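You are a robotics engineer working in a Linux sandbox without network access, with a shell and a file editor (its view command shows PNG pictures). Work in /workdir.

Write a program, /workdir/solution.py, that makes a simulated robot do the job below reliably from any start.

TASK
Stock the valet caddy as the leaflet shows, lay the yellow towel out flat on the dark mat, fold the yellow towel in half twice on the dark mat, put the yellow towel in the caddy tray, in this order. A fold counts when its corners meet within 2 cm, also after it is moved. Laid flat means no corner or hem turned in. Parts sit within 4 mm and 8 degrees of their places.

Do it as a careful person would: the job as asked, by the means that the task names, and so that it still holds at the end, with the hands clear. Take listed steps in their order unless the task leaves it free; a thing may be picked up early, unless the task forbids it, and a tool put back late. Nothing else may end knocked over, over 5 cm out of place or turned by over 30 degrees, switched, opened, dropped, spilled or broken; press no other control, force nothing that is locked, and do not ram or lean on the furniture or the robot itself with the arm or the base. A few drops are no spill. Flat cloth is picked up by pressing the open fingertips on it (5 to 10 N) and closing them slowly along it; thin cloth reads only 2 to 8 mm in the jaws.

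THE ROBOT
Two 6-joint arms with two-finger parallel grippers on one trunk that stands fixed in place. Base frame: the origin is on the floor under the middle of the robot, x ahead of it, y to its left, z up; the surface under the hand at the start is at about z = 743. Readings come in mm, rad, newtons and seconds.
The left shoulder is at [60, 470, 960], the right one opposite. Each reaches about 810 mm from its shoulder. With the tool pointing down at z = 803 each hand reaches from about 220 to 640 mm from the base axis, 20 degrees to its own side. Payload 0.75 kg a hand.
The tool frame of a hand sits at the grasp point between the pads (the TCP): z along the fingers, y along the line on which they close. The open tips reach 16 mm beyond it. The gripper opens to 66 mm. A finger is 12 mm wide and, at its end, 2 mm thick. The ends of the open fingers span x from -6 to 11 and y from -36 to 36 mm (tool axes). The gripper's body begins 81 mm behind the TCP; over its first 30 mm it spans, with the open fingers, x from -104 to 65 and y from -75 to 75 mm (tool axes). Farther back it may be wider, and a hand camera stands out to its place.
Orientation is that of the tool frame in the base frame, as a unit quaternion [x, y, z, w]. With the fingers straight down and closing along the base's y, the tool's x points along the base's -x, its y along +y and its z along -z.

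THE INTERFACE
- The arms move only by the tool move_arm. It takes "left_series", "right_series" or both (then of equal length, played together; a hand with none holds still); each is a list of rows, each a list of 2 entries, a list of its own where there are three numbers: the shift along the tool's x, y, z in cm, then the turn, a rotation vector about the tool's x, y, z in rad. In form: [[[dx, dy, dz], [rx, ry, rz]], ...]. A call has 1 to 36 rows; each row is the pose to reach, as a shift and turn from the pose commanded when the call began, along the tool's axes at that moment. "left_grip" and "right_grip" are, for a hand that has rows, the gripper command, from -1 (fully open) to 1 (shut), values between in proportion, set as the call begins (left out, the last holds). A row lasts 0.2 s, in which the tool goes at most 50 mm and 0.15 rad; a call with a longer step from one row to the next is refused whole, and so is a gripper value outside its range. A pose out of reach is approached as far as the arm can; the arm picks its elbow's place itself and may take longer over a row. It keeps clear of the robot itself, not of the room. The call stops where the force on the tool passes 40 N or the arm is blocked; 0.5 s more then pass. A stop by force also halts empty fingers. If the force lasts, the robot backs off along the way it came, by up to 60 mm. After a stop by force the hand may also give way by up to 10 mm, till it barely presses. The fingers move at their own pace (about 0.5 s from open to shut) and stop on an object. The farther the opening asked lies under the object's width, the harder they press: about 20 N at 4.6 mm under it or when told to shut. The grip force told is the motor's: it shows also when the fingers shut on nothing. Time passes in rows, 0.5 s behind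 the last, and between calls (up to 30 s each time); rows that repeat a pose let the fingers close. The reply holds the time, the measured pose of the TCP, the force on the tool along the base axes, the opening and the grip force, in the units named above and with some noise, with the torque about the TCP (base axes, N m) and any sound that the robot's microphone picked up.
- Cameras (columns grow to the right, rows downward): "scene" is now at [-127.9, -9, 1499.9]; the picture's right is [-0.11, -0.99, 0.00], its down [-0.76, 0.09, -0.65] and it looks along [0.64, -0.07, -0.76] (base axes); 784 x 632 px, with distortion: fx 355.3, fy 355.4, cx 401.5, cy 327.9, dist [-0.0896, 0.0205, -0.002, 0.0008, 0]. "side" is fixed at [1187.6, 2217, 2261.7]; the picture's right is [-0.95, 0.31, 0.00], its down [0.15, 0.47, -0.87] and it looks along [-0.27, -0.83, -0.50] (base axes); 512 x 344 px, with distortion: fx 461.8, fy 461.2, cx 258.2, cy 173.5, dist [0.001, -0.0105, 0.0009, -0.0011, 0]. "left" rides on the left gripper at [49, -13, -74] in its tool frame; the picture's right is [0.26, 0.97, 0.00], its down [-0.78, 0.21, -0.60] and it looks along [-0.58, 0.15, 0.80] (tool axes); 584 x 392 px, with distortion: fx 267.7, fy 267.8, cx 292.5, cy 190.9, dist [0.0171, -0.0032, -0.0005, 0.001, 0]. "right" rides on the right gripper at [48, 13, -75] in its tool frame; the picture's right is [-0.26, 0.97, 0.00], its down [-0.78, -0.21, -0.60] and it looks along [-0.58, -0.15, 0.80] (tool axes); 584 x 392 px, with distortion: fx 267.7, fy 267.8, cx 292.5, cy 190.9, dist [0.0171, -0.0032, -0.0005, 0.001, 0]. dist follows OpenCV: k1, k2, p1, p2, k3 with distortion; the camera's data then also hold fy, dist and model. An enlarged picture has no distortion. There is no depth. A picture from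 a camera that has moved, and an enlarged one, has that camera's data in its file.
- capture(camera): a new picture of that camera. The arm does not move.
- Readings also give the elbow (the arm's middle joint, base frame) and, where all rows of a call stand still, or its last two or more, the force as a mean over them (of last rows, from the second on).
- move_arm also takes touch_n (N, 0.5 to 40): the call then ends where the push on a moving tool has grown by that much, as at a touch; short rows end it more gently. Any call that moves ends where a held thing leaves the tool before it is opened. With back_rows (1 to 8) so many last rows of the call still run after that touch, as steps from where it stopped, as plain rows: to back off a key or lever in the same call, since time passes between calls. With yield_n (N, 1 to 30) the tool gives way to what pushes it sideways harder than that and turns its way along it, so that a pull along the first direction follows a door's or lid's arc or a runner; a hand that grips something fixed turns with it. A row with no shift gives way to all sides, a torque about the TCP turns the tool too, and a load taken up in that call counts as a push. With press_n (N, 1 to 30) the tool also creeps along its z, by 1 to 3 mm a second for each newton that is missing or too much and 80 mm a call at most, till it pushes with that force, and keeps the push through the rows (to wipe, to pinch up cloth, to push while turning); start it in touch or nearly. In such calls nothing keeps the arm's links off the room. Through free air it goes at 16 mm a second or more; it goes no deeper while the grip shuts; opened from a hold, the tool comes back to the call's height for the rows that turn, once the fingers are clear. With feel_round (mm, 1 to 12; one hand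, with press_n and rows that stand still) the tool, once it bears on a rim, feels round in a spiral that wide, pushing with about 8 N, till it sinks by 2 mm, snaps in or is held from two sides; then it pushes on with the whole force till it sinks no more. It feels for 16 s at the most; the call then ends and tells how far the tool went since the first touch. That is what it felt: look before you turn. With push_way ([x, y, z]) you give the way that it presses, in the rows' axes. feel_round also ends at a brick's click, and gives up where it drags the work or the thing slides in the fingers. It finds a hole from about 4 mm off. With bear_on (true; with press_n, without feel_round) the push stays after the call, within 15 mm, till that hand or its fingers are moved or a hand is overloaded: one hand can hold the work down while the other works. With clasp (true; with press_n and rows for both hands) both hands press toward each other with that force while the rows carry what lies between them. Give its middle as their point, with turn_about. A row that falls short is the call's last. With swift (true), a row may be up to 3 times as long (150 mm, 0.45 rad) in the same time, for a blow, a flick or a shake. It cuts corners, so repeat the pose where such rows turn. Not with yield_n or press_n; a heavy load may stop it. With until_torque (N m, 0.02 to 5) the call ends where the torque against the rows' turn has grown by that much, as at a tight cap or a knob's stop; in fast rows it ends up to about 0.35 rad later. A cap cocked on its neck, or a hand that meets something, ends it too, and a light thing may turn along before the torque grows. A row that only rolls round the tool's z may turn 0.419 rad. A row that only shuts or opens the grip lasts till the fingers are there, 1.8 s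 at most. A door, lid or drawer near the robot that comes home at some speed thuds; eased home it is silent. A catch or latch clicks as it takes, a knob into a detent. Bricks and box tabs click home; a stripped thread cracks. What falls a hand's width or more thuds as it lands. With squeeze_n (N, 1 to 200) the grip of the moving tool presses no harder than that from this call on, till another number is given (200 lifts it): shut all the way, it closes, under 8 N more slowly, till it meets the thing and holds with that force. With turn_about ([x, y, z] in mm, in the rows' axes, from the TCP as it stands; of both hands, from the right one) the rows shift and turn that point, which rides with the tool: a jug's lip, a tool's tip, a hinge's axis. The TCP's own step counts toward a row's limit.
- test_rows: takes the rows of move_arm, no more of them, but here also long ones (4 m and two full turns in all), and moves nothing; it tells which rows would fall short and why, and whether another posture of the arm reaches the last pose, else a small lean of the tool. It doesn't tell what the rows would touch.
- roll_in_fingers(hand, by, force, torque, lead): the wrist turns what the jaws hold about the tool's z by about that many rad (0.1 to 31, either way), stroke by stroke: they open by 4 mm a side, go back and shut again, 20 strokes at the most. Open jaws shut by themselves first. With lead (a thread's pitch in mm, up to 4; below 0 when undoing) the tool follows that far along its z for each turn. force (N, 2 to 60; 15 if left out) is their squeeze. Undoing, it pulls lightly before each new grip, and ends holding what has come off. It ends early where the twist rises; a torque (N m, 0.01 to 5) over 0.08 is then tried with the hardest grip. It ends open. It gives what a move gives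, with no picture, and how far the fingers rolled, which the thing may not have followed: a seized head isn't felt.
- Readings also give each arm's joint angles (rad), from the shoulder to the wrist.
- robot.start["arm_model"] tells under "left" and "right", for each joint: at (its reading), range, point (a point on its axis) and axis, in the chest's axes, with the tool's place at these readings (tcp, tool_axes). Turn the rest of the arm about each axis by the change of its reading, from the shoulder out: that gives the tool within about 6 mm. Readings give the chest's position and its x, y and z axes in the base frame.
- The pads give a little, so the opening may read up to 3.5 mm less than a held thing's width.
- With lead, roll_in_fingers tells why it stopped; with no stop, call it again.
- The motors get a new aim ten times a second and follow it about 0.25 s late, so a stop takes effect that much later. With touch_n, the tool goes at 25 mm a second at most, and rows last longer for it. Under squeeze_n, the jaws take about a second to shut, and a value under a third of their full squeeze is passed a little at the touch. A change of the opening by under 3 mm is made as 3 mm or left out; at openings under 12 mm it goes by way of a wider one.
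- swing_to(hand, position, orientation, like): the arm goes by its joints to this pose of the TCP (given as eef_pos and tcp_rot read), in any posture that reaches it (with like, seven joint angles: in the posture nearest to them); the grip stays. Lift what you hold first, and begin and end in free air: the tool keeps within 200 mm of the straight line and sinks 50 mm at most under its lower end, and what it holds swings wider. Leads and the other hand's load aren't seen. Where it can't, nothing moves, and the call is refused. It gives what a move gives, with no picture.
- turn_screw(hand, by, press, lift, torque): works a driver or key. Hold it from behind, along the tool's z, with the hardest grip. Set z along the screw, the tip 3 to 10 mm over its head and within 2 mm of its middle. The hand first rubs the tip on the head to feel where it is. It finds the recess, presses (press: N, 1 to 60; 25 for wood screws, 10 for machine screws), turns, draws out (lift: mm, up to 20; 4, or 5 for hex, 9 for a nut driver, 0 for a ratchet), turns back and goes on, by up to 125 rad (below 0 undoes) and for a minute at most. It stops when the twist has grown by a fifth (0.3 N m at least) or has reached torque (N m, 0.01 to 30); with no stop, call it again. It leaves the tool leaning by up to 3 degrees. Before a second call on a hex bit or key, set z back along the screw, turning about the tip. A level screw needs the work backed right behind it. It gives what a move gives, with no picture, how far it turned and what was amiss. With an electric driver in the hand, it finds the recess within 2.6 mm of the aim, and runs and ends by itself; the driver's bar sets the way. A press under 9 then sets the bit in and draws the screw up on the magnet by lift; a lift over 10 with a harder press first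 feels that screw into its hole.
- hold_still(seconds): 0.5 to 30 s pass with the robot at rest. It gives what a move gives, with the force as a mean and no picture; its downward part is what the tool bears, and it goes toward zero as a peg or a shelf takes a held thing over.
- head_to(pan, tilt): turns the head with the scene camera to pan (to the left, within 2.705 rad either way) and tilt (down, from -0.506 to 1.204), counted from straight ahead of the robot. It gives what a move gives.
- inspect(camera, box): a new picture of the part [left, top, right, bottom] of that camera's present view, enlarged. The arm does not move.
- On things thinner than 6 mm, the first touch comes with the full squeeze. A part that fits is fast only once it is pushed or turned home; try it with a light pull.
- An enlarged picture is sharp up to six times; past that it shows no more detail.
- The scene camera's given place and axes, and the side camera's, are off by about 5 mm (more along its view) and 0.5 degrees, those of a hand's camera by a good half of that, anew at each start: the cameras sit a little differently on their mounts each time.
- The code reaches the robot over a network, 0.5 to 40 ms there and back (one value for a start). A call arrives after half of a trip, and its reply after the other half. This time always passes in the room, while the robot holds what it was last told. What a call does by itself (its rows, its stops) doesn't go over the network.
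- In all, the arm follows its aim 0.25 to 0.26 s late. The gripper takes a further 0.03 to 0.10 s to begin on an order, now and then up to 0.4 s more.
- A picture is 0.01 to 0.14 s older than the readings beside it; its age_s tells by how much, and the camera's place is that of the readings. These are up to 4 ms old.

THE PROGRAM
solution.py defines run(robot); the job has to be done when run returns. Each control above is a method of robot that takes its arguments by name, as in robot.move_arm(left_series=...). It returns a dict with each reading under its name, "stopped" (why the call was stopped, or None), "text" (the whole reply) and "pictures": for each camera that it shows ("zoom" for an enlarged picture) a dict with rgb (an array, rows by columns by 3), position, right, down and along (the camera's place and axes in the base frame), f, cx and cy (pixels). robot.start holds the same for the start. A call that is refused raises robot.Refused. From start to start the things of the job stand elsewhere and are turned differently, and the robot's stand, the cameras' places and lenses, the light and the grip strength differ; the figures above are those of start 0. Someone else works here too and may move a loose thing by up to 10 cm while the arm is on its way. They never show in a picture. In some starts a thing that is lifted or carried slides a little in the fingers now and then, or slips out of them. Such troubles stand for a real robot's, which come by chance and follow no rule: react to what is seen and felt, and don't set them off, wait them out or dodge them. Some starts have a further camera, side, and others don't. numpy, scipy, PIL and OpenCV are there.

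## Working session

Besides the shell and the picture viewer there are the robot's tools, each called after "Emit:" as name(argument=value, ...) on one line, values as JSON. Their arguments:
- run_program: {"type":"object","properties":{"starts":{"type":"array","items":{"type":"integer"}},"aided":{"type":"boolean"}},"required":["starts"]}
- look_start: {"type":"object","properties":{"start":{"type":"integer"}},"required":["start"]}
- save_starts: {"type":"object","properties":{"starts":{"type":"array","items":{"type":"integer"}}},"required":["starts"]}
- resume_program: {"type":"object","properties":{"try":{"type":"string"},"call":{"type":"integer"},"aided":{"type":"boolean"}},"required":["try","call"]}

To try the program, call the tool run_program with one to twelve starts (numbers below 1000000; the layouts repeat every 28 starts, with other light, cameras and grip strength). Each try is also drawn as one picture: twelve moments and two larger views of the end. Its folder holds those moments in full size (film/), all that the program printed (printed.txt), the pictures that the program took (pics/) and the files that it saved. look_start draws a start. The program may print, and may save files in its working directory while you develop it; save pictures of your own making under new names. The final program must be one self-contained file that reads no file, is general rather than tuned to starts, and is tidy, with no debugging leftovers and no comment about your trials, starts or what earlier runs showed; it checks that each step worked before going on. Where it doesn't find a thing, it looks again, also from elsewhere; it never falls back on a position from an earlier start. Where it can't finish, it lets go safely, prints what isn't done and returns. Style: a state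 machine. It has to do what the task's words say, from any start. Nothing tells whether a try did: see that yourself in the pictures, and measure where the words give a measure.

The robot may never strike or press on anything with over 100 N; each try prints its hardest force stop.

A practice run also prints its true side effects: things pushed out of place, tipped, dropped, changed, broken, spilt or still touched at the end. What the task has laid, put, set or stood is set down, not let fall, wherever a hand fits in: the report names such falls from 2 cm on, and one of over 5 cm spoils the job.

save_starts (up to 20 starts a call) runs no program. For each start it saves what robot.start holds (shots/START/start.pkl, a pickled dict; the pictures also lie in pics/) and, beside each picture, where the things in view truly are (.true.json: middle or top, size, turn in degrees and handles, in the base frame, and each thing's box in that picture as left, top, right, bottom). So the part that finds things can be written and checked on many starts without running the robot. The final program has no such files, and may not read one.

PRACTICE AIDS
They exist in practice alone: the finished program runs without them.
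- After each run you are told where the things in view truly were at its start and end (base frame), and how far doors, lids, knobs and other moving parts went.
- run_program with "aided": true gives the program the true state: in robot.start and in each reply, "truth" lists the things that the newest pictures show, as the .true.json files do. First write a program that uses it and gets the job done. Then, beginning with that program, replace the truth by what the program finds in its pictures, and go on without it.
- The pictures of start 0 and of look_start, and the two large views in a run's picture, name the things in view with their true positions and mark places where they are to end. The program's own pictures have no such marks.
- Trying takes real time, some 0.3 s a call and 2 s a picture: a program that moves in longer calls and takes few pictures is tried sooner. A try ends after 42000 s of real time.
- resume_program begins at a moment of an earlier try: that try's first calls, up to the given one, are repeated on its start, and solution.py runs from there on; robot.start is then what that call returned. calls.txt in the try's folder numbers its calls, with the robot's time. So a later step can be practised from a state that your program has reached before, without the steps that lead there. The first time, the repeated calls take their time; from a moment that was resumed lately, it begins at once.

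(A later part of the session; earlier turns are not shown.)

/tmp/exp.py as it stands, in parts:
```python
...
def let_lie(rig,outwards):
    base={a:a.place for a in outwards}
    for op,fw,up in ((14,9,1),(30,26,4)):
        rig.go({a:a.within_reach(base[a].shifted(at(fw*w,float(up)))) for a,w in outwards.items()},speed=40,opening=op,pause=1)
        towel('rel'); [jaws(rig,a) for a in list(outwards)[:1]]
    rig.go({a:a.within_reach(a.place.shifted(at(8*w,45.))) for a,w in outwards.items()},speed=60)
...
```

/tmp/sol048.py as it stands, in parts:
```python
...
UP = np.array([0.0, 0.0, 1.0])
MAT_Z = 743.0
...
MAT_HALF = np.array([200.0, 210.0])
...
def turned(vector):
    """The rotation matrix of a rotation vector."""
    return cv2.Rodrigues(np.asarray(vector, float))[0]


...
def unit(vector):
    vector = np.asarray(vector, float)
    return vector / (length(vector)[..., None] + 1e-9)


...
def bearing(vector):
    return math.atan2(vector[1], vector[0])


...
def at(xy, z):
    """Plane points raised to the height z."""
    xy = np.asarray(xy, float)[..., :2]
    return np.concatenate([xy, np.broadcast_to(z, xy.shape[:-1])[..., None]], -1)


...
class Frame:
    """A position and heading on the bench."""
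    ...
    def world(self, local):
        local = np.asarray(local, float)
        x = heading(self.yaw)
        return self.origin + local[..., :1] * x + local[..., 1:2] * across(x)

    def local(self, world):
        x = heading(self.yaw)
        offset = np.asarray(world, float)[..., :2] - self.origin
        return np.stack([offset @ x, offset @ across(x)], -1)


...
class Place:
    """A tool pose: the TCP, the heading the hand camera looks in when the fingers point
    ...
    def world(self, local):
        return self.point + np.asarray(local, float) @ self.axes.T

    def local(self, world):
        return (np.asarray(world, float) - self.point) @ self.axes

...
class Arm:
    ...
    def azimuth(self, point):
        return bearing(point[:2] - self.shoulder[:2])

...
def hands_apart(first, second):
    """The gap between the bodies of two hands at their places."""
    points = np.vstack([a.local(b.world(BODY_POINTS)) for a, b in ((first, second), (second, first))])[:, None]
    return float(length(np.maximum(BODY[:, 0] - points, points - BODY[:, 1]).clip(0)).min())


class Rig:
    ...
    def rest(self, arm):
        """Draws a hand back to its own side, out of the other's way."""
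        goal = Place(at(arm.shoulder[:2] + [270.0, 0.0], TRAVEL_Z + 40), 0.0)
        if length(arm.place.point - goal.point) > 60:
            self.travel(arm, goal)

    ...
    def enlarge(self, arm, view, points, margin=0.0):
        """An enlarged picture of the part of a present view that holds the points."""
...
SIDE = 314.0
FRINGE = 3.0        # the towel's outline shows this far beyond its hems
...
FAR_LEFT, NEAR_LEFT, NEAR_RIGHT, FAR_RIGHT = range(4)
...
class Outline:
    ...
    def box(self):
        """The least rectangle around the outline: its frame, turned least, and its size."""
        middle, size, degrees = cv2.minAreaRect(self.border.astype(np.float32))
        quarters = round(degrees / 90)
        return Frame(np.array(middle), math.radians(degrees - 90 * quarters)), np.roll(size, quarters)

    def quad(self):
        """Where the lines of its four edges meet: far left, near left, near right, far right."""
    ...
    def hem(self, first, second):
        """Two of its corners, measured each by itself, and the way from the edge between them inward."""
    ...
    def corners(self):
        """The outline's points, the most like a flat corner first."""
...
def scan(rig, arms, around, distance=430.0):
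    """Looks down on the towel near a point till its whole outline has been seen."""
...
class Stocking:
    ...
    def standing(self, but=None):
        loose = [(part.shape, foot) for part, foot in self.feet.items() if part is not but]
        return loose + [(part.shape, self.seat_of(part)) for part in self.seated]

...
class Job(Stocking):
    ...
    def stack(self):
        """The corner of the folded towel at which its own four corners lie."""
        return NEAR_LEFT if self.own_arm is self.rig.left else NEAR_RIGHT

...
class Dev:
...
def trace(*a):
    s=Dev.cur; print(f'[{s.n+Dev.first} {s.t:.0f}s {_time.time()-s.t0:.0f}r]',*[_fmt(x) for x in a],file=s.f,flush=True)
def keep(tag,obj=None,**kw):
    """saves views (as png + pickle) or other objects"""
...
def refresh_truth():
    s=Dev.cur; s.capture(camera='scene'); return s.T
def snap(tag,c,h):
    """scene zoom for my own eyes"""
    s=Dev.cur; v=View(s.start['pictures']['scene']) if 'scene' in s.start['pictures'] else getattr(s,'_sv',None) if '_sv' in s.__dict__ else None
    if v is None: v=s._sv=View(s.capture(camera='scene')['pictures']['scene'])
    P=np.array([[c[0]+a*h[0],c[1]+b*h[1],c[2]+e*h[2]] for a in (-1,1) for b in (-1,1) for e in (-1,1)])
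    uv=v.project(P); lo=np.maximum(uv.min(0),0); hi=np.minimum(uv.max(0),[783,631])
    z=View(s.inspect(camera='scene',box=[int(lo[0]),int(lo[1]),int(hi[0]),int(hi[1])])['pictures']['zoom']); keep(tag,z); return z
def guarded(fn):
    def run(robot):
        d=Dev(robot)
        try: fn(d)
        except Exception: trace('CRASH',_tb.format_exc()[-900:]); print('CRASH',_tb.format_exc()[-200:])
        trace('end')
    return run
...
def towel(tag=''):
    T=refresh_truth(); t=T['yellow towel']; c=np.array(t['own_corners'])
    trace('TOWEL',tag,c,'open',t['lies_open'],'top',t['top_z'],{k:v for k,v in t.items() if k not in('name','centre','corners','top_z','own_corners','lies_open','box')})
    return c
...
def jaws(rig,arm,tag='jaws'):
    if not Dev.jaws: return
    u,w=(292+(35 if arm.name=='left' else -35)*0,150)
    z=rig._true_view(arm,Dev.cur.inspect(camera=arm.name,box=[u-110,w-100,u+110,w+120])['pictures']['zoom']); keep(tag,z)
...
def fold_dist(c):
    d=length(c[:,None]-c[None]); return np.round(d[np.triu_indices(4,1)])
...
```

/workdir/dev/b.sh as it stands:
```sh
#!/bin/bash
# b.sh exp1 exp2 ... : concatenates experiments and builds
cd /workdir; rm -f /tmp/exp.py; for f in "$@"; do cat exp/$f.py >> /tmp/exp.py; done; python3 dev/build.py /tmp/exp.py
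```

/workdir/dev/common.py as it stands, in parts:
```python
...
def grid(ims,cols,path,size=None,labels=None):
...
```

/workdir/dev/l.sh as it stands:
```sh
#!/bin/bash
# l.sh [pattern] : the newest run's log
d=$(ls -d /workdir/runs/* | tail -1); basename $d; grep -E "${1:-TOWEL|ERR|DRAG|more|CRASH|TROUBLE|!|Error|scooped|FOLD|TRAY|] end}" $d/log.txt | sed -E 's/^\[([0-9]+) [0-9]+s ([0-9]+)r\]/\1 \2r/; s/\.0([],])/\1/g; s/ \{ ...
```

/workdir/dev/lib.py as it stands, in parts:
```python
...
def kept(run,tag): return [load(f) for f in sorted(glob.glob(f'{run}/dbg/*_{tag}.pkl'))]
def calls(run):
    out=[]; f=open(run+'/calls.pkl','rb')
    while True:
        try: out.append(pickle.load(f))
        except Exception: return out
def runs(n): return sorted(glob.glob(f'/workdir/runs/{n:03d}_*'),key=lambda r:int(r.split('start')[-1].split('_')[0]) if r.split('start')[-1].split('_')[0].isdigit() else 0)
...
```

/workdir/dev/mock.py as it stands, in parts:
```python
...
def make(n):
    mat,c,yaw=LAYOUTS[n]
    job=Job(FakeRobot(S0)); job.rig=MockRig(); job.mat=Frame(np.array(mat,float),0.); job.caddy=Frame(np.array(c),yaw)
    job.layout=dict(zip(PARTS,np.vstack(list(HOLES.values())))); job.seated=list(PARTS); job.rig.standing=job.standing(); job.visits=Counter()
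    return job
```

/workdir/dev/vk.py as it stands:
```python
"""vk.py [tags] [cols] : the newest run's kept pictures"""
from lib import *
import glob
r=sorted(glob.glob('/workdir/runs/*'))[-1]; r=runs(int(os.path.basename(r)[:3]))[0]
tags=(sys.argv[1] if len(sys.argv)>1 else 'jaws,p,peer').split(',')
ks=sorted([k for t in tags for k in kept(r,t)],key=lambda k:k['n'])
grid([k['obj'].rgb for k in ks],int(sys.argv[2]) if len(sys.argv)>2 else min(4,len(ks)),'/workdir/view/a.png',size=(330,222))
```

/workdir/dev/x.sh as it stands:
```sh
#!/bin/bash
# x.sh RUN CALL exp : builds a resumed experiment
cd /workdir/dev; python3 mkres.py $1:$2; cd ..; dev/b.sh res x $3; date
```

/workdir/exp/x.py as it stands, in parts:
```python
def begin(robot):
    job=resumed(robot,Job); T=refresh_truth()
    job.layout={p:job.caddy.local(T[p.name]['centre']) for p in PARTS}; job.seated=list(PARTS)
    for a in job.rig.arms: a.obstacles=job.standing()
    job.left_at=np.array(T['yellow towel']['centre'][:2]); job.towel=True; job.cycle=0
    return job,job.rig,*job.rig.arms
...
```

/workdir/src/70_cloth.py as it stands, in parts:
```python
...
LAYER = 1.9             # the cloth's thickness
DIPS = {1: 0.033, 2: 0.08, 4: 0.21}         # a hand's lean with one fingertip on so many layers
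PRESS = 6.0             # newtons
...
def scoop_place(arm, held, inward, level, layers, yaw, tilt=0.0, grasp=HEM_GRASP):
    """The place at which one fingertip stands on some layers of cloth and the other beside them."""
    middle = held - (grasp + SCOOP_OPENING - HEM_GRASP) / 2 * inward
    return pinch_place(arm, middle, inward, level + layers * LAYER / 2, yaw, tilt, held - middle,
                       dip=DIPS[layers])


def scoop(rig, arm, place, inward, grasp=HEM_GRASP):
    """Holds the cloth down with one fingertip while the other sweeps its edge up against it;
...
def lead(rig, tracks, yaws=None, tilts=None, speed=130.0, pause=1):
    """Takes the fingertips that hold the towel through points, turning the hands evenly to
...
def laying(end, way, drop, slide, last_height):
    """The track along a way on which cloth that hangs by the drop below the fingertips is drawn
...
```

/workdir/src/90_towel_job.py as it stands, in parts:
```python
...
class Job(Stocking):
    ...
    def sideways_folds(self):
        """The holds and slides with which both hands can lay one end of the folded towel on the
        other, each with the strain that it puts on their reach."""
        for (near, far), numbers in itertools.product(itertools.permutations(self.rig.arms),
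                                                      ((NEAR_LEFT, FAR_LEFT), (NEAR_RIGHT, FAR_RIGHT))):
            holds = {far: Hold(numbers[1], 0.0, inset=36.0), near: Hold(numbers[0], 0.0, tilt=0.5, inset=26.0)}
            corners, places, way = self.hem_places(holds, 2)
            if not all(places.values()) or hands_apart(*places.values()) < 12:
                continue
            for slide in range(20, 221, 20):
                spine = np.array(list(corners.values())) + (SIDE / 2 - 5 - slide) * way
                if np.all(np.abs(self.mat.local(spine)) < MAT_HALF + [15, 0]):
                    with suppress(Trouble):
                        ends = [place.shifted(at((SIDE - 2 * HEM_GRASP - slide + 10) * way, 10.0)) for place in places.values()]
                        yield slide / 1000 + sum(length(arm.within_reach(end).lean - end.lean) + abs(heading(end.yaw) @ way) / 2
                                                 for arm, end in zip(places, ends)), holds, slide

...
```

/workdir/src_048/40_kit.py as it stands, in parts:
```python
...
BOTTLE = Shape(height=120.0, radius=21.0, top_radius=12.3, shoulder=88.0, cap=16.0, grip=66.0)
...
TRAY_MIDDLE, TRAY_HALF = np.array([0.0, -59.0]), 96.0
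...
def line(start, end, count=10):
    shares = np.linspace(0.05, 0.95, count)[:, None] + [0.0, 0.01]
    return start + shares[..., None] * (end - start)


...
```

Emit:
resume_program(try="057_start25", call=735, aided=true)

```text
start 25: the program ran to its end; ended at 1240 s after 39 calls; force stops 0; side effects: valet towel is still touched; picture: runs/076_start25/film.png
truly, at the start (base frame, mm): valet caddy middle [513.0, -365.0, 760.0], turned -12.0 degrees; glass cleaner bottle middle [269.0, 479.0, 800.0], turned -76.0 degrees; wax bottle middle [342.0, 296.0, 800.0], turned -97.0 degrees; wheel cleaner bottle middle [330.0, 376.0, 800.0], turned -14.0 degrees; touch-up paint stick middle [415.0, 500.0, 782.0], turned -47.0 degrees; lacquer stick middle [256.0, 340.0, 782.0], turned -54.0 degrees; door seal stick middle [331.0, 453.0, 782.0], turned 34.0 degrees; lock oil stick middle [273.0, 421.0, 782.0], turned -161.0 degrees; yellow towel middle [552.0, 447.0, 755.0], its own corners [[557.0, 467.0, 741.0], [617.0, 397.0, 741.0], [540.0, 395.0, 753.0], [470.0, 579.0, 741.0]], 29% lying open; dark mat top [435.0, 40.0, 743.0], turned -90.0 degrees; caddy tray top [501.0, -423.0, 744.0], turned -12.0 degrees
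truly, at the end (base frame, mm): valet caddy middle [513.0, -365.0, 760.0], turned -12.0 degrees; glass cleaner bottle middle [471.0, -227.0, 808.0], turned -130.0 degrees; wax bottle middle [539.0, -241.0, 808.0], turned 67.0 degrees; wheel cleaner bottle middle [606.0, -255.0, 808.0], turned -84.0 degrees; touch-up paint stick middle [452.0, -284.0, 790.0], turned -146.0 degrees; lacquer stick middle [502.0, -293.0, 790.0], turned 38.0 degrees; door seal stick middle [552.0, -303.0, 790.0], turned -10.0 degrees; lock oil stick middle [602.0, -313.0, 790.0], turned 176.0 degrees; yellow towel middle [393.0, -100.0, 775.0], its own corners [[468.0, 26.0, 746.0], [447.0, -130.0, 857.0], [461.0, -119.0, 852.0], [466.0, 13.0, 760.0]], 31% lying open; dark mat top [435.0, 40.0, 743.0], turned -90.0 degrees; caddy tray top [501.0, -423.0, 744.0], turned -12.0 degrees; valet leaflet middle [797.0, -66.0, 873.0], turned -84.0 degrees
CRASH ne 424, in move
    self._keep_apart(ways)
    ~~~~~~~~~~~~~~~~^^^^^^
  File "solution.py", line 418, in _keep_apart
    raise Trouble("the hands would meet")
<run_path>.Trouble: the hands would meet
```

```bash
cd /workdir; dev/l.sh 'TOWEL|ERR|CRASH|TRAY|VARI|Trouble|!|scooped'; cd dev; python3 vk.py
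```

```text
076_start25
748 27r VARIANT fold2 0.42 [[right,3],[left,2]] 200
759 70r   scooped [424.9,-75.4] [-0.23,0.95] 3.10
767 108r   scooped [336.1,-82.1] [3.06,1.73] 2.40
768 109r TOWEL held [[460,202,746],[441,-80,767],[448,-77,780],[456,204,757]] open 0.45 top 780.00
768 109r ERR held [29.9,35.9] [26.8,-32.8] 200 [3.10,2.40]
770 128r TOWEL pulled [[468,26,745],[445,-180,934],[449,-170,945],[468,15,757]] open 0.33 top 945.00
773 138r    ! move_arm left hand out of reach, approached as far as the arm can: row 6 (row 6: the arm would meet the other arm; short by 6.0 mm and 0.0 rad)
774 139r ERR lower right [454.8,14.3] [470.4,32.5] 0.00 38
774 139r CRASH 189, in fold
    raise Trouble("the hands would meet")
<run_path>.Trouble: the hands would meet
```

View /workdir/view/a.png

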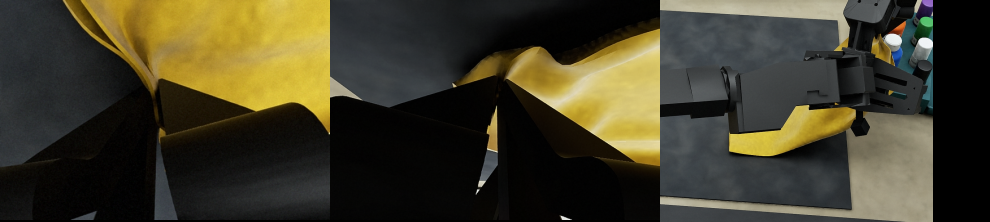

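```bash
cd /workdir/dev; grep -n "TRAY\|^BLOCK\|^HOLE" ../src/40_kit.py | head; grep -n "LAYOUTS" mock.py | head -3; cat > t.py <<'E'
from mock import *
W=230; im=np.full((4*270,7*W,3),255,np.uint8)
for n in range(28):
    job=make(n); o=np.array([(n%7)*W,(n//7)*270]); 
    f=lambda p:(o+np.stack([(330-np.asarray(p)[...,1])*0.2,(820-np.asarray(p)[...,0])*0.2+20],-1)).astype(np.int32)
    R=np.array([[1,1],[-1,1],[-1,-1],[1,-1]])
    cv2.fillPoly(im,[f(job.mat.world(R*MAT_HALF))],(90,90,90))
    cv2.fillPoly(im,[f(job.caddy.world(TRAY_MIDDLE+R*98))],(200,200,60))
    for s,p in job.standing(): cv2.circle(im,tuple(f(p).tolist()),5 if s is BOTTLE else 3,(0,0,255),-1)
    cv2.line(im,tuple(f([job.mat.origin[0]-235,300]).tolist()),tuple(f([job.mat.origin[0]-235,-800]).tolist()),(0,0,0))
    cv2.circle(im,tuple(f([60,-470]).tolist()),4,(255,0,0),-1); cv2.line(im,tuple(f([60,0]).tolist()),tuple(f([700,0]).tolist()),(0,160,0))
    cv2.putText(im,str(n),tuple((o+[5,25]).tolist()),0,.7,(0,0,0),2)
cv2.imwrite('/workdir/view/a.png',np.vstack([im[k*270:k*270+190] for k in range(4)]))
E
python3 t.py
```

```text
34:BLOCK_Z, HOLE_Z, TRAY_Z = 780.0, 748.0, 744.0
35:BLOCK = np.array([[-102.0, 42.0], [102.0, 42.0], [102.0, 161.0], [-102.0, 161.0]])
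36:TRAY_MIDDLE, TRAY_HALF = np.array([0.0, -59.0]), 96.0
37:HOLES = {BOTTLE: np.array([[x, 126.5] for x in (-68.0, 0.0, 68.0)]),
39:HOLE_PLAY = 2.0
47:LAYOUTS=pickle.load(open('/workdir/dev/layouts.pkl','rb'))
49:    mat,c,yaw=LAYOUTS[n]
```

View /workdir/view/a.png

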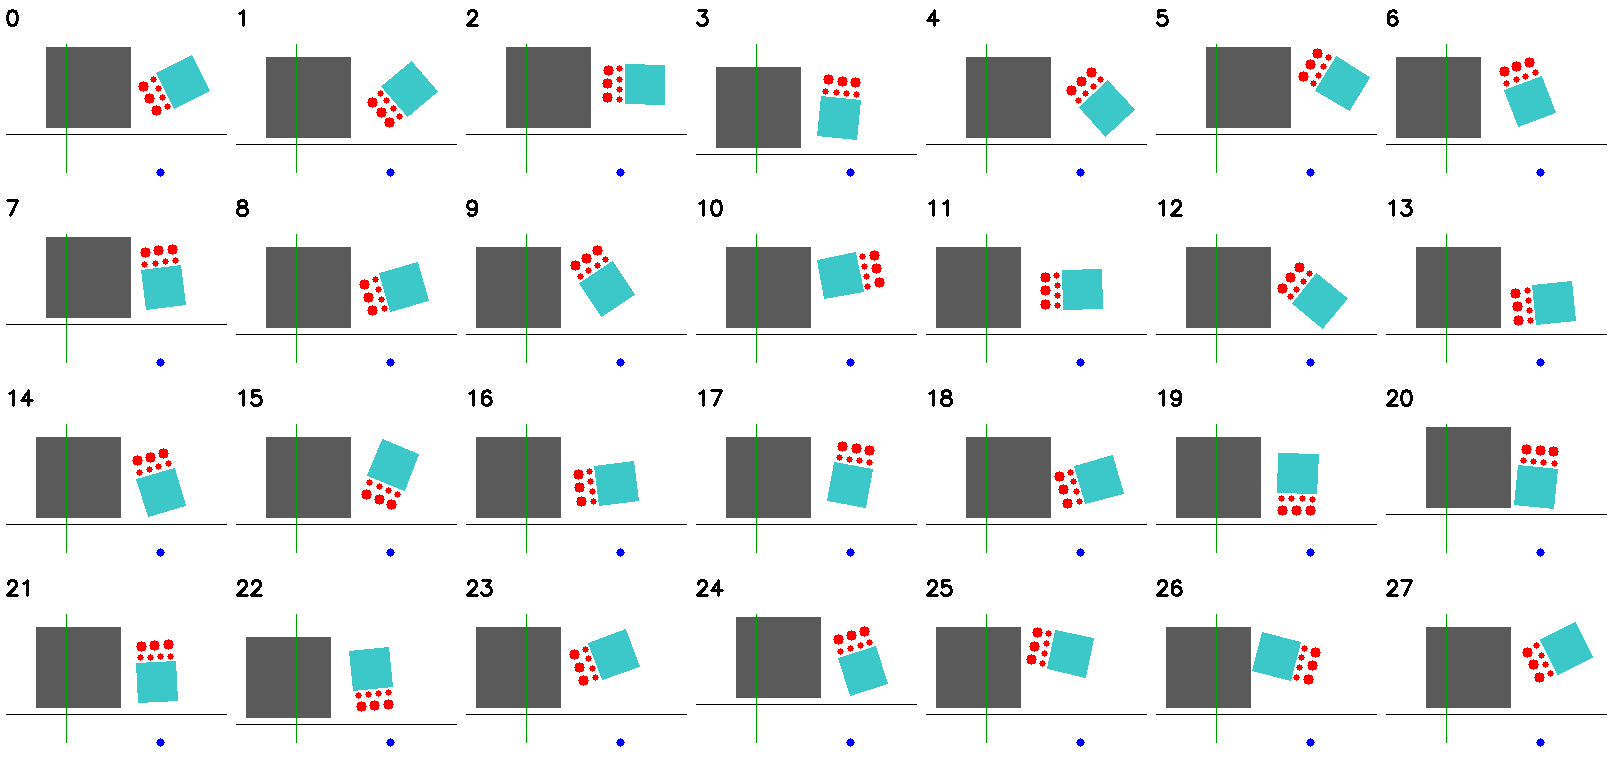

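```bash
cd /workdir; grep -E 'scooped' runs/068*/log.txt | cut -c1-150; cat >> exp/x.py <<'E'
def rel(tag,yaw=0.):
    T=refresh_truth(); c=np.array(T['yellow towel']['own_corners']); F=Frame(c[:,:2].mean(0),yaw)
    trace('REL',tag,np.round(np.c_[F.local(c),c[:,2]-c[:,2].min()]),fold_dist(c).max(),T['yellow towel']['lies_open']); return c
def relay(job,numbers,grasp,slide,shift=0.,squeeze=16,tag=''):
    rig=job.rig; R=rig.right
    job.towel=scan(rig,[R],job.left_at,330); corners,inward=job.towel.hem(*numbers); rel('before',job.towel.box()[0].yaw)
    held=np.mean(corners,0)+(FRINGE+grasp)*inward+shift*unit(corners[1]-corners[0])
    place=scoop_place(R,held,inward,MAT_Z,4,R.azimuth(held),grasp=grasp)
    held=scoop(rig,R,place,inward,grasp); drop=SIDE/2-grasp
    lead(rig,{R:[at(held+20*inward,MAT_Z+.5*drop),at(held+.6*drop*inward,MAT_Z+drop),at(held+drop*inward,MAT_Z+drop+70)]},speed=90,pause=3)
    rel('hung',job.towel.box()[0].yaw); snap('p',R.place.tip-60*UP,(90,110,80))
    lead(rig,{R:laying(held,-inward,drop,slide,16.)},speed=70); let_lie(rig,{R:-inward})
    job.towel=scan(rig,[R],job.left_at,300); rel('after '+tag,job.towel.box()[0].yaw); v=job.towel.views[-1]
    keep('p',rig.enlarge(R,v,at(job.towel.quad(),750.),10))
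E
cat > exp/x7.py <<'E'
def main(robot):
    job,rig,L,R=begin(robot); rig.rest(L)
    relay(job,(NEAR_RIGHT,FAR_RIGHT),30.,50.,tag='spine')
    relay(job,(NEAR_LEFT,NEAR_RIGHT),28.,70.,tag='near')
    rig.rest(R)
run=guarded(main)
E
dev/x.sh 066_start25 837 x7
```

```text
[855 1359s 38r]   scooped [357.5,-37.0] [4.69,-0.08] 3.10
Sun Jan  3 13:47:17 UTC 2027
```

Emit:
resume_program(try="066_start25", call=837, aided=true)

```text
start 25: the program ran to its end; ended at 1425 s after 61 calls; force stops 0; side effects: none; picture: runs/077_start25/film.png
truly, at the start (base frame, mm): valet caddy middle [513.0, -365.0, 760.0], turned -12.0 degrees; glass cleaner bottle middle [269.0, 479.0, 800.0], turned -76.0 degrees; wax bottle middle [342.0, 296.0, 800.0], turned -97.0 degrees; wheel cleaner bottle middle [330.0, 376.0, 800.0], turned -14.0 degrees; touch-up paint stick middle [415.0, 500.0, 782.0], turned -47.0 degrees; lacquer stick middle [256.0, 340.0, 782.0], turned -54.0 degrees; door seal stick middle [331.0, 453.0, 782.0], turned 34.0 degrees; lock oil stick middle [273.0, 421.0, 782.0], turned -161.0 degrees; yellow towel middle [552.0, 447.0, 755.0], its own corners [[557.0, 467.0, 741.0], [617.0, 397.0, 741.0], [540.0, 395.0, 753.0], [470.0, 579.0, 741.0]], 29% lying open; dark mat top [435.0, 40.0, 743.0], turned -90.0 degrees; caddy tray top [501.0, -423.0, 744.0], turned -12.0 degrees
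truly, at the end (base frame, mm): valet caddy middle [513.0, -365.0, 760.0], turned -12.0 degrees; glass cleaner bottle middle [471.0, -227.0, 808.0], turned -130.0 degrees; wax bottle middle [539.0, -241.0, 808.0], turned 67.0 degrees; wheel cleaner bottle middle [606.0, -255.0, 808.0], turned -84.0 degrees; touch-up paint stick middle [452.0, -284.0, 790.0], turned -146.0 degrees; lacquer stick middle [502.0, -293.0, 790.0], turned 38.0 degrees; door seal stick middle [552.0, -303.0, 790.0], turned -10.0 degrees; lock oil stick middle [602.0, -313.0, 790.0], turned 176.0 degrees; yellow towel middle [428.0, -22.0, 758.0], its own corners [[504.0, 20.0, 757.0], [512.0, -10.0, 773.0], [502.0, 20.0, 753.0], [503.0, 12.0, 752.0]], 22% lying open; dark mat top [435.0, 40.0, 743.0], turned -90.0 degrees; caddy tray top [501.0, -423.0, 744.0], turned -12.0 degrees
```

```bash
cd /workdir; dev/l.sh 'REL|CRASH|Trouble|!|scooped'; cd dev; python3 vk.py jaws,p 3
```

```text
077_start25
845 11r REL before [[-2,-5,0],[-9,1,18],[10,7,10],[2,-3,1]] 21.00 0.27
854 39r   scooped [400,-89.6] [1.97,4.43] 7.80
856 55r REL hung [[-16,-26,38],[1,7,65],[10,14,0],[5,4,0]] 66.00 0.11
868 100r REL after spine [[-17,16,12],[9,-24,0],[6,6,0],[2,2,0]] 48.00 0.19
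874 106r REL before [[-17,15,12],[9,-24,0],[6,6,0],[2,2,0]] 48.00 0.19
883 148r   scooped [359.1,-35] [5.9,1.6] 3.20
885 168r REL hung [[-1,3,20],[47,-25,26],[-25,13,6],[-21,9,0]] 85.00 0.10
896 219r REL after near [[-4,8,5],[13,-17,21],[-6,8,1],[-3,1,0]] 37.00 0.22
```

View /workdir/view/a.png

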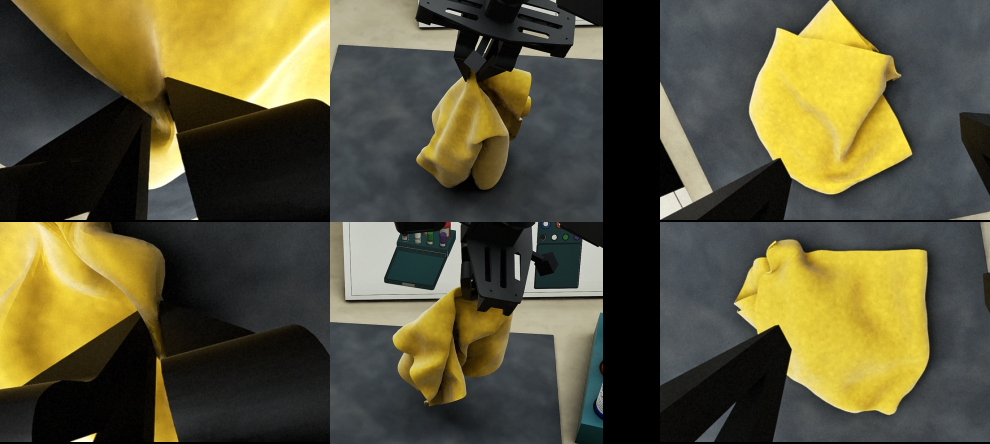

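```bash
cd /workdir/dev; cat > t.py <<'E'
from lib import *
r=runs(68)[0]; ks=sorted([k for t in ('jaws','p') for k in kept(r,t)],key=lambda k:k['n'])
grid([k['obj'].rgb for k in ks],3,'/workdir/view/a.png',size=(400,300))
E
python3 t.py
```

```text
(no output)
```

View /workdir/view/a.png

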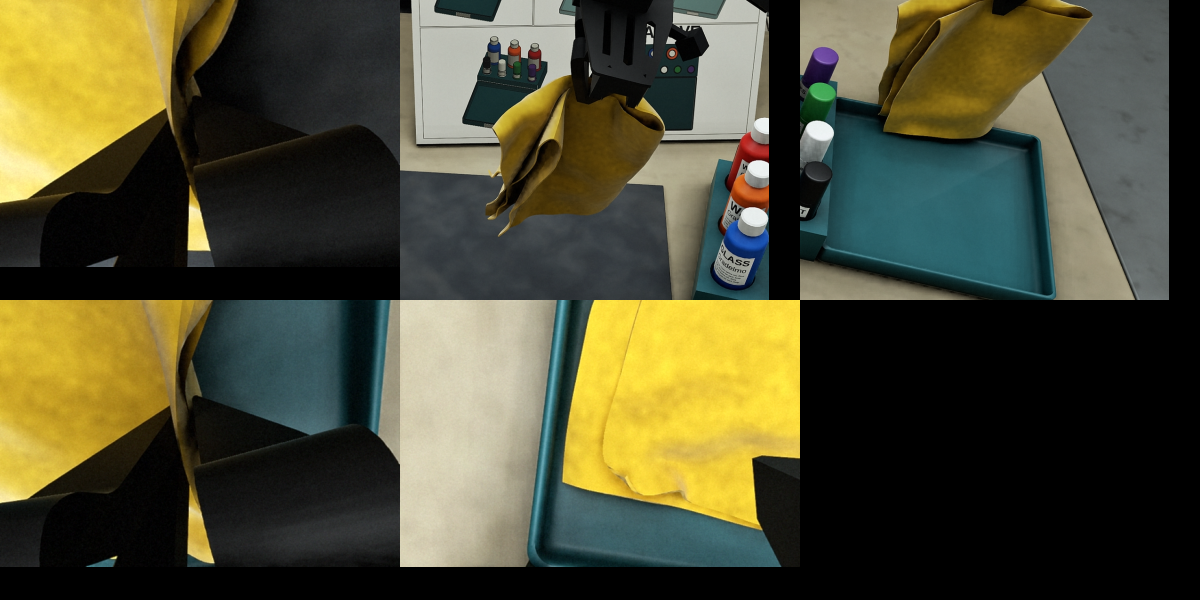

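```bash
cd /workdir; sed -i 's/inset=36.0), near: Hold(numbers\[0\], 0.0, tilt=0.5, inset=26.0)/inset=21.0), near: Hold(numbers[0], 0.0, tilt=0.55, inset=22.0)/' src/90_towel_job.py; dev/x.sh 057_start25 735 x4
```

```text
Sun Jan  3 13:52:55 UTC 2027
```

Emit:
resume_program(try="057_start25", call=735, aided=true)

```text
start 25: the program ran to its end; ended at 1241 s after 40 calls; force stops 0; side effects: valet towel is still touched; picture: runs/078_start25/film.png
truly, at the start (base frame, mm): valet caddy middle [513.0, -365.0, 760.0], turned -12.0 degrees; glass cleaner bottle middle [269.0, 479.0, 800.0], turned -76.0 degrees; wax bottle middle [342.0, 296.0, 800.0], turned -97.0 degrees; wheel cleaner bottle middle [330.0, 376.0, 800.0], turned -14.0 degrees; touch-up paint stick middle [415.0, 500.0, 782.0], turned -47.0 degrees; lacquer stick middle [256.0, 340.0, 782.0], turned -54.0 degrees; door seal stick middle [331.0, 453.0, 782.0], turned 34.0 degrees; lock oil stick middle [273.0, 421.0, 782.0], turned -161.0 degrees; yellow towel middle [552.0, 447.0, 755.0], its own corners [[557.0, 467.0, 741.0], [617.0, 397.0, 741.0], [540.0, 395.0, 753.0], [470.0, 579.0, 741.0]], 29% lying open; dark mat top [435.0, 40.0, 743.0], turned -90.0 degrees; caddy tray top [501.0, -423.0, 744.0], turned -12.0 degrees
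truly, at the end (base frame, mm): valet caddy middle [513.0, -365.0, 760.0], turned -12.0 degrees; glass cleaner bottle middle [471.0, -227.0, 808.0], turned -130.0 degrees; wax bottle middle [539.0, -241.0, 808.0], turned 67.0 degrees; wheel cleaner bottle middle [606.0, -255.0, 808.0], turned -84.0 degrees; touch-up paint stick middle [452.0, -284.0, 790.0], turned -146.0 degrees; lacquer stick middle [502.0, -293.0, 790.0], turned 38.0 degrees; door seal stick middle [552.0, -303.0, 790.0], turned -10.0 degrees; lock oil stick middle [602.0, -313.0, 790.0], turned 176.0 degrees; yellow towel middle [401.0, -96.0, 767.0], its own corners [[472.0, 16.0, 746.0], [463.0, -126.0, 828.0], [480.0, -104.0, 839.0], [469.0, 10.0, 759.0]], 29% lying open; dark mat top [435.0, 40.0, 743.0], turned -90.0 degrees; caddy tray top [501.0, -423.0, 744.0], turned -12.0 degrees; valet leaflet middle [797.0, -66.0, 873.0], turned -84.0 degrees
CRASH )
    ~~~~~~^^^^^^^^^^^^^^^^^^^^^^^^^^^^^^^^^^^^^^^
  File "solution.py", line 498, in go
    raise Trouble(f"a move ended early: {stopped}")
<run_path>.Trouble: a move ended early: a hand fell short
```

```bash
cd /workdir; dev/l.sh 'TOWEL|ERR|CRASH|TRAY|VARI|Trouble|!|scooped'; cd dev; python3 vk.py
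```

```text
078_start25
748 26r VARIANT fold2 0.47 [[right,3],[left,2]] 200
759 70r   scooped [438.4,-76] [1.1,2.03] 2.70
767 105r   scooped [333.5,-81.8] [2.86,2.66] 2.40
768 106r TOWEL held [[461,202,746],[449,-89,753],[465,-70,771],[457,203,757]] open 0.45 top 776.00
768 106r ERR held [29.4,22.3] [27.2,-30.1] 200 [2.70,2.40]
770 125r TOWEL pulled [[472,16,744],[451,-197,920],[468,-177,934],[471,12,756]] open 0.33 top 934.00
774 138r ERR lower right [456.4,14.9] [473.8,22.5] 0.00 30
775 145r    ! move_arm right hand out of reach, approached as far as the arm can: row 4 (row 4: the arm would meet the other arm; short by 6.0 mm and 0.0 rad)
775 145r CRASH   ~~~~~~~~~~~~~~^^
    raise Trouble(f"a move ended early: {stopped}")
<run_path>.Trouble: a move ended early: a hand fell short
```

View /workdir/view/a.png

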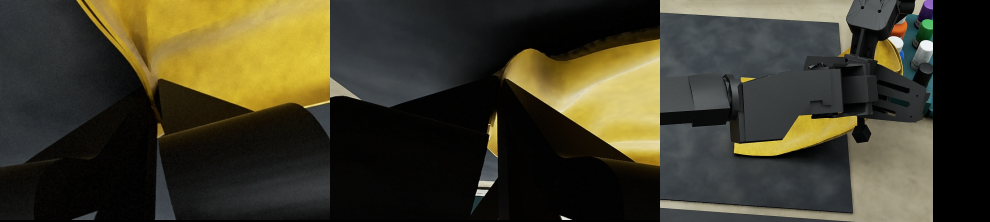

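```bash
cd /workdir/dev; cat > t.py <<'E'
from lib import *
def pl(r,a):
    p=np.array(r[a+'_eef_pos']); A=Rotation.from_quat(r[a+'_tcp_rot']).as_matrix(); lean=unit(A[:2,2])*math.acos(-A[2,2]); up=turned([-lean[1],lean[0],0.])@A
    return Place(p,bearing(-up[:,0]),lean)
for n in (78,76,72,61,65):
    cs=[c for c in calls(runs(n)[0]) if c[1]=='move_arm']
    for c in (cs[-3:] if n!=65 else [c for c in cs if 36<=c[0]<=43]):
        L,R=pl(c[3],'left'),pl(c[3],'right'); print(n,c[0],np.round(L.tip),round(L.yaw,2),np.round(L.lean,2),np.round(R.tip),round(R.yaw,2),np.round(R.lean,2),round(hands_apart(L,R)),np.round(c[3]['left_joint angles'],2))
E
python3 t.py
```

```text
78 34 [ 323. -203.  919.] -0.48 [ 0.68 -0.64] [ 444. -187.  918.] 0.09 [ 0.04 -0.06] 60 [ 1.33  0.92  0.    0.8  -0.73  0.72  1.24]
78 38 [ 327. -153.  852.] -0.46 [ 0.59 -0.33] [ 443. -140.  846.] 0.09 [ 0.04 -0.06] 55 [ 1.31  0.98  0.    0.78 -0.58  0.96  1.08]
78 40 [ 345. -126.  842.] -0.46 [ 0.59 -0.33] [ 456. -115.  825.] 0.1 [ 0.04 -0.07] 52 [ 1.26  0.89  0.    0.99 -0.61  0.83  1.12]
76 31 [325. -97. 767.] -0.48 [ 0.63 -0.24] [424. -78. 751.] 0.1 [0.03 0.02] 49 [ 1.31  0.95  0.    1.15 -0.8   0.79  1.33]
76 34 [ 326. -205.  919.] -0.48 [ 0.65 -0.66] [ 430. -186.  919.] 0.09 [ 0.05 -0.05] 41 [ 1.32  0.92  0.    0.8  -0.69  0.69  1.21]
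76 38 [ 330. -157.  870.] -0.46 [ 0.58 -0.39] [ 428. -143.  846.] 0.09 [ 0.04 -0.07] 37 [ 1.3   0.93  0.    0.84 -0.56  0.89  1.09]
72 22 [ 335.  474. 1039.] -0.02 [0.05 0.07] [428. -75. 743.] 0.1 [0.04 0.04] 479 [ 0.04 -0.31  0.    1.92 -0.07  1.49  0.02]
72 23 [ 335.  474. 1039.] -0.02 [0.05 0.07] [425. -73. 751.] 0.1 [0.04 0.04] 472 [ 0.04 -0.31  0.    1.92 -0.07  1.49  0.02]
72 25 [312. -81. 892.] -0.46 [ 0.57 -0.18] [425. -73. 751.] 0.1 [0.04 0.04] 100 [ 1.31  0.72  0.    1.11 -0.58  1.04  1.09]
61 30 [316. -98. 763.] -0.49 [ 0.67 -0.26] [438. -73. 757.] 0.11 [0.23 0.05] 44 [ 1.34  0.94  0.    1.2  -0.9   0.76  1.44]
61 33 [ 322. -173.  913.] -0.47 [ 0.7  -0.42] [ 447. -155.  918.] 0.09 [ 0.25 -0.03] 48 [ 1.35  0.94  0.    0.73 -0.7   0.96  1.14]
61 37 [ 321. -132.  897.] -0.47 [ 0.68 -0.41] [ 442. -120.  879.] 0.09 [ 0.24 -0.03] 37 [ 1.33  0.77  0.    1.09 -0.77  0.82  1.26]
65 36 [ 320. -204.  923.] -0.47 [ 0.68 -0.64] [ 445. -187.  918.] 0.08 [ 0.05 -0.05] 63 [ 1.33  0.92  0.    0.79 -0.72  0.72  1.24]
65 40 [ 324. -155.  865.] -0.46 [ 0.61 -0.35] [ 444. -143.  845.] 0.08 [ 0.04 -0.07] 63 [ 1.32  0.95  0.    0.81 -0.6   0.94  1.11]
65 42 [343. -31. 773.] -0.48 [ 0.53 -0.27] [462. -16. 766.] 0.08 [0.17 0.1 ] 29 [ 1.2   0.74  0.    1.51 -0.78  0.56  1.32]
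65 43 [338. -26. 756.] -0.49 [ 0.53 -0.26] [457. -16. 754.] 0.09 [0.17 0.11] 31 [ 1.2   0.77  0.    1.53 -0.81  0.55  1.35]
```

```bash
cd /workdir; cat > exp/x7.py <<'E'
def pair(tag,idx,base=None):
    c=np.array(refresh_truth()['yellow towel']['own_corners'])[idx]; trace('REL',tag,c if base is None else c-base); return c
def main(robot):
    job,rig,L,R=begin(robot); Dev.jaws=False
    for arm,idx,dip,grasp in ((R,[1,2],0.125,28),(L,[0,3],0.125,28),(R,[1,2],0.16,28),(L,[0,3],0.16,28)):
        inward=np.array([0.,-arm.side]); c=pair(f'{arm.name} {dip}',idx); A=np.array([c[:,0].max(),arm.side*(arm.side*c[:,1]).max()])
        DIPS[2]=dip; held=A+grasp*inward-[22,0]
        place=scoop_place(arm,held,inward,MAT_Z,2,0.,grasp=grasp); h=scoop(rig,arm,place,inward,grasp); pair('held',idx,c); trace('REL lean',arm.place.lean,h-held)
        Dev.jaws=True; jaws(rig,arm); Dev.jaws=False
        lead(rig,{arm:[at(h+10*inward,MAT_Z+60)]},speed=70); pair('up',idx,c)
        lead(rig,{arm:[at(h-3*inward,MAT_Z+13)]},speed=70); let_lie(rig,{arm:-inward}); pair('released',idx,c); rig.rest(arm)
run=guarded(main)
E
dev/x.sh 057_start25 735 x7
```

```text
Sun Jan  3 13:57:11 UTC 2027
```

Emit:
resume_program(try="057_start25", call=735, aided=true)

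```text
start 25: the program ran to its end; ended at 1277 s after 76 calls; force stops 0; side effects: none; picture: runs/079_start25/film.png
truly, at the start (base frame, mm): valet caddy middle [513.0, -365.0, 760.0], turned -12.0 degrees; glass cleaner bottle middle [269.0, 479.0, 800.0], turned -76.0 degrees; wax bottle middle [342.0, 296.0, 800.0], turned -97.0 degrees; wheel cleaner bottle middle [330.0, 376.0, 800.0], turned -14.0 degrees; touch-up paint stick middle [415.0, 500.0, 782.0], turned -47.0 degrees; lacquer stick middle [256.0, 340.0, 782.0], turned -54.0 degrees; door seal stick middle [331.0, 453.0, 782.0], turned 34.0 degrees; lock oil stick middle [273.0, 421.0, 782.0], turned -161.0 degrees; yellow towel middle [552.0, 447.0, 755.0], its own corners [[557.0, 467.0, 741.0], [617.0, 397.0, 741.0], [540.0, 395.0, 753.0], [470.0, 579.0, 741.0]], 29% lying open; dark mat top [435.0, 40.0, 743.0], turned -90.0 degrees; caddy tray top [501.0, -423.0, 744.0], turned -12.0 degrees
truly, at the end (base frame, mm): valet caddy middle [513.0, -365.0, 760.0], turned -12.0 degrees; glass cleaner bottle middle [471.0, -227.0, 808.0], turned -130.0 degrees; wax bottle middle [539.0, -241.0, 808.0], turned 67.0 degrees; wheel cleaner bottle middle [606.0, -255.0, 808.0], turned -84.0 degrees; touch-up paint stick middle [452.0, -284.0, 790.0], turned -146.0 degrees; lacquer stick middle [502.0, -293.0, 790.0], turned 38.0 degrees; door seal stick middle [552.0, -303.0, 790.0], turned -10.0 degrees; lock oil stick middle [602.0, -313.0, 790.0], turned 176.0 degrees; yellow towel middle [391.0, 47.0, 750.0], its own corners [[457.0, 202.0, 750.0], [455.0, -101.0, 749.0], [461.0, -100.0, 752.0], [462.0, 196.0, 764.0]], 43% lying open; dark mat top [435.0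, 40.0, 743.0], turned -90.0 degrees; caddy tray top [501.0, -423.0, 744.0], turned -12.0 degrees
```

```bash
cd /workdir; dev/l.sh 'REL|CRASH|Trouble|!|scooped|pinched'; cd dev; python3 vk.py
```

```text
079_start25
739 2r REL right 0.125 [[456,-106,751],[458,-106,753]]
747 39r   pinched [445,-77.4,746.7] 8.30
748 44r   scooped [437.9,-78.5] [2.5,5.2] 2.70
749 44r REL held [[0,25,6],[2,26,4]]
749 44r REL lean [-0,0.12] [1.92,-0.49]
752 52r REL up [[-5,30,49],[-5,36,46]]
756 67r REL released [[0,2,-1],[3,0,0]]
758 71r REL left 0.125 [[462,202,745],[461,201,758]]
765 99r   pinched [438.3,174.3,746] 2.60
766 104r   scooped [437.4,176.8] [0.5,-4.25] 2.60
767 105r REL held [[-9,-27,26],[0,-34,22]]
767 105r REL lean [0.01,-0.13] [-2.6,2.82]
770 113r REL up [[-9,-36,66],[1,-46,58]]
774 131r REL released [[-2,0,3],[6,-7,2]]
776 135r REL right 0.16 [[456,-104,749],[461,-106,753]]
783 159r   pinched [442.9,-76.1,748.9] 2.40
784 166r   scooped [440.1,-76.5] [-1.93,1.15] 2.60
785 167r REL held [[-2,19,7],[-5,31,21]]
785 167r REL lean [-0.01,0.15] [1.07,1.48]
788 177r REL up [[3,31,50],[-1,45,62]]
792 198r REL released [[-1,3,0],[0,6,-1]]
794 202r REL left 0.16 [[460,202,748],[467,195,760]]
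801 229r   pinched [445.5,173.4,745.5] 9.40
802 233r   scooped [445.1,173.4] [-1.09,0.36] 9.40
803 234r REL held [[-6,-25,19],[-9,-27,17]]
803 234r REL lean [-0.01,-0.15] [0.11,-0.57]
806 242r REL up [[-3,-41,73],[-6,-45,70]]
810 256r REL released [[-3,0,2],[-5,1,4]]
```

View /workdir/view/a.png

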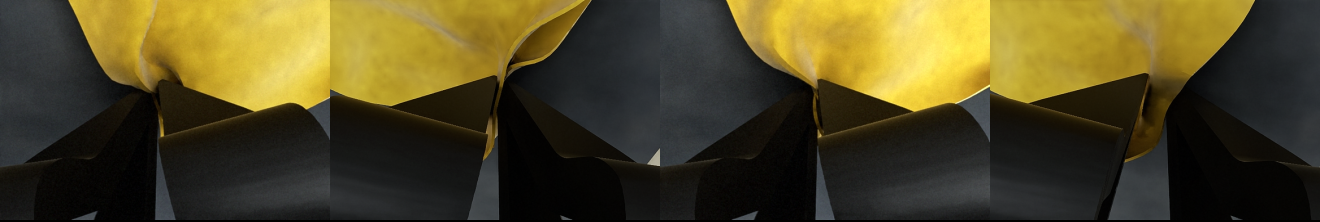

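```bash
cd /workdir; sed -i 's/inset=21.0), near: Hold(numbers\[0\], 0.0, tilt=0.55, inset=22.0)/inset=19.0), near: Hold(numbers[0], 0.0, tilt=0.6, inset=18.0)/' src/90_towel_job.py; sed -i 's/2: 0.08, 4/2: 0.13, 4/' src/70_cloth.py; dev/x.sh 057_start25 735 x4
```

```text
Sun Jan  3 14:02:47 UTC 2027
```

Emit:
resume_program(try="057_start25", call=735, aided=true)

```text
start 25: the program ran to its end; ended at 1231 s after 31 calls; force stops 0; side effects: valet towel is still touched; picture: runs/080_start25/film.png
truly, at the start (base frame, mm): valet caddy middle [513.0, -365.0, 760.0], turned -12.0 degrees; glass cleaner bottle middle [269.0, 479.0, 800.0], turned -76.0 degrees; wax bottle middle [342.0, 296.0, 800.0], turned -97.0 degrees; wheel cleaner bottle middle [330.0, 376.0, 800.0], turned -14.0 degrees; touch-up paint stick middle [415.0, 500.0, 782.0], turned -47.0 degrees; lacquer stick middle [256.0, 340.0, 782.0], turned -54.0 degrees; door seal stick middle [331.0, 453.0, 782.0], turned 34.0 degrees; lock oil stick middle [273.0, 421.0, 782.0], turned -161.0 degrees; yellow towel middle [552.0, 447.0, 755.0], its own corners [[557.0, 467.0, 741.0], [617.0, 397.0, 741.0], [540.0, 395.0, 753.0], [470.0, 579.0, 741.0]], 29% lying open; dark mat top [435.0, 40.0, 743.0], turned -90.0 degrees; caddy tray top [501.0, -423.0, 744.0], turned -12.0 degrees
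truly, at the end (base frame, mm): valet caddy middle [513.0, -365.0, 760.0], turned -12.0 degrees; glass cleaner bottle middle [471.0, -227.0, 808.0], turned -130.0 degrees; wax bottle middle [539.0, -241.0, 808.0], turned 67.0 degrees; wheel cleaner bottle middle [606.0, -255.0, 808.0], turned -84.0 degrees; touch-up paint stick middle [452.0, -284.0, 790.0], turned -146.0 degrees; lacquer stick middle [502.0, -293.0, 790.0], turned 38.0 degrees; door seal stick middle [552.0, -303.0, 790.0], turned -10.0 degrees; lock oil stick middle [602.0, -313.0, 790.0], turned 176.0 degrees; yellow towel middle [386.0, 50.0, 748.0], its own corners [[462.0, 202.0, 746.0], [450.0, -78.0, 754.0], [451.0, -76.0, 770.0], [459.0, 203.0, 757.0]], 46% lying open; dark mat top [435.0, 40.0, 743.0], turned -90.0 degrees; caddy tray top [501.0, -423.0, 744.0], turned -12.0 degrees; valet leaflet middle [797.0, -66.0, 873.0], turned -84.0 degrees
CRASH  ~~~~~~~~~~~~~^^^^^^^^^^^^^^^
  File "solution.py", line 2155, in take_hem
    raise Trouble("the fingers did not catch the towel's hem")
<run_path>.Trouble: the fingers did not catch the towel's hem
```

```bash
cd /workdir; dev/l.sh 'TOWEL|ERR|CRASH|TRAY|VARI|Trouble|!|scooped|\] end'; cd dev; python3 vk.py
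```

```text
080_start25
748 27r VARIANT fold2 0.48 [[right,3],[left,2]] 200
758 67r   scooped [440.4,-74.9] [-0.96,2.05] 2.70
766 106r   scooped [331.1,-85.3] [2.8,1.45] 0.00
766 106r CRASH Traceback (most recent call last):
    raise Trouble("the fingers did not catch the towel's hem")
<run_path>.Trouble: the fingers did not catch the towel's hem
766 106r end
```

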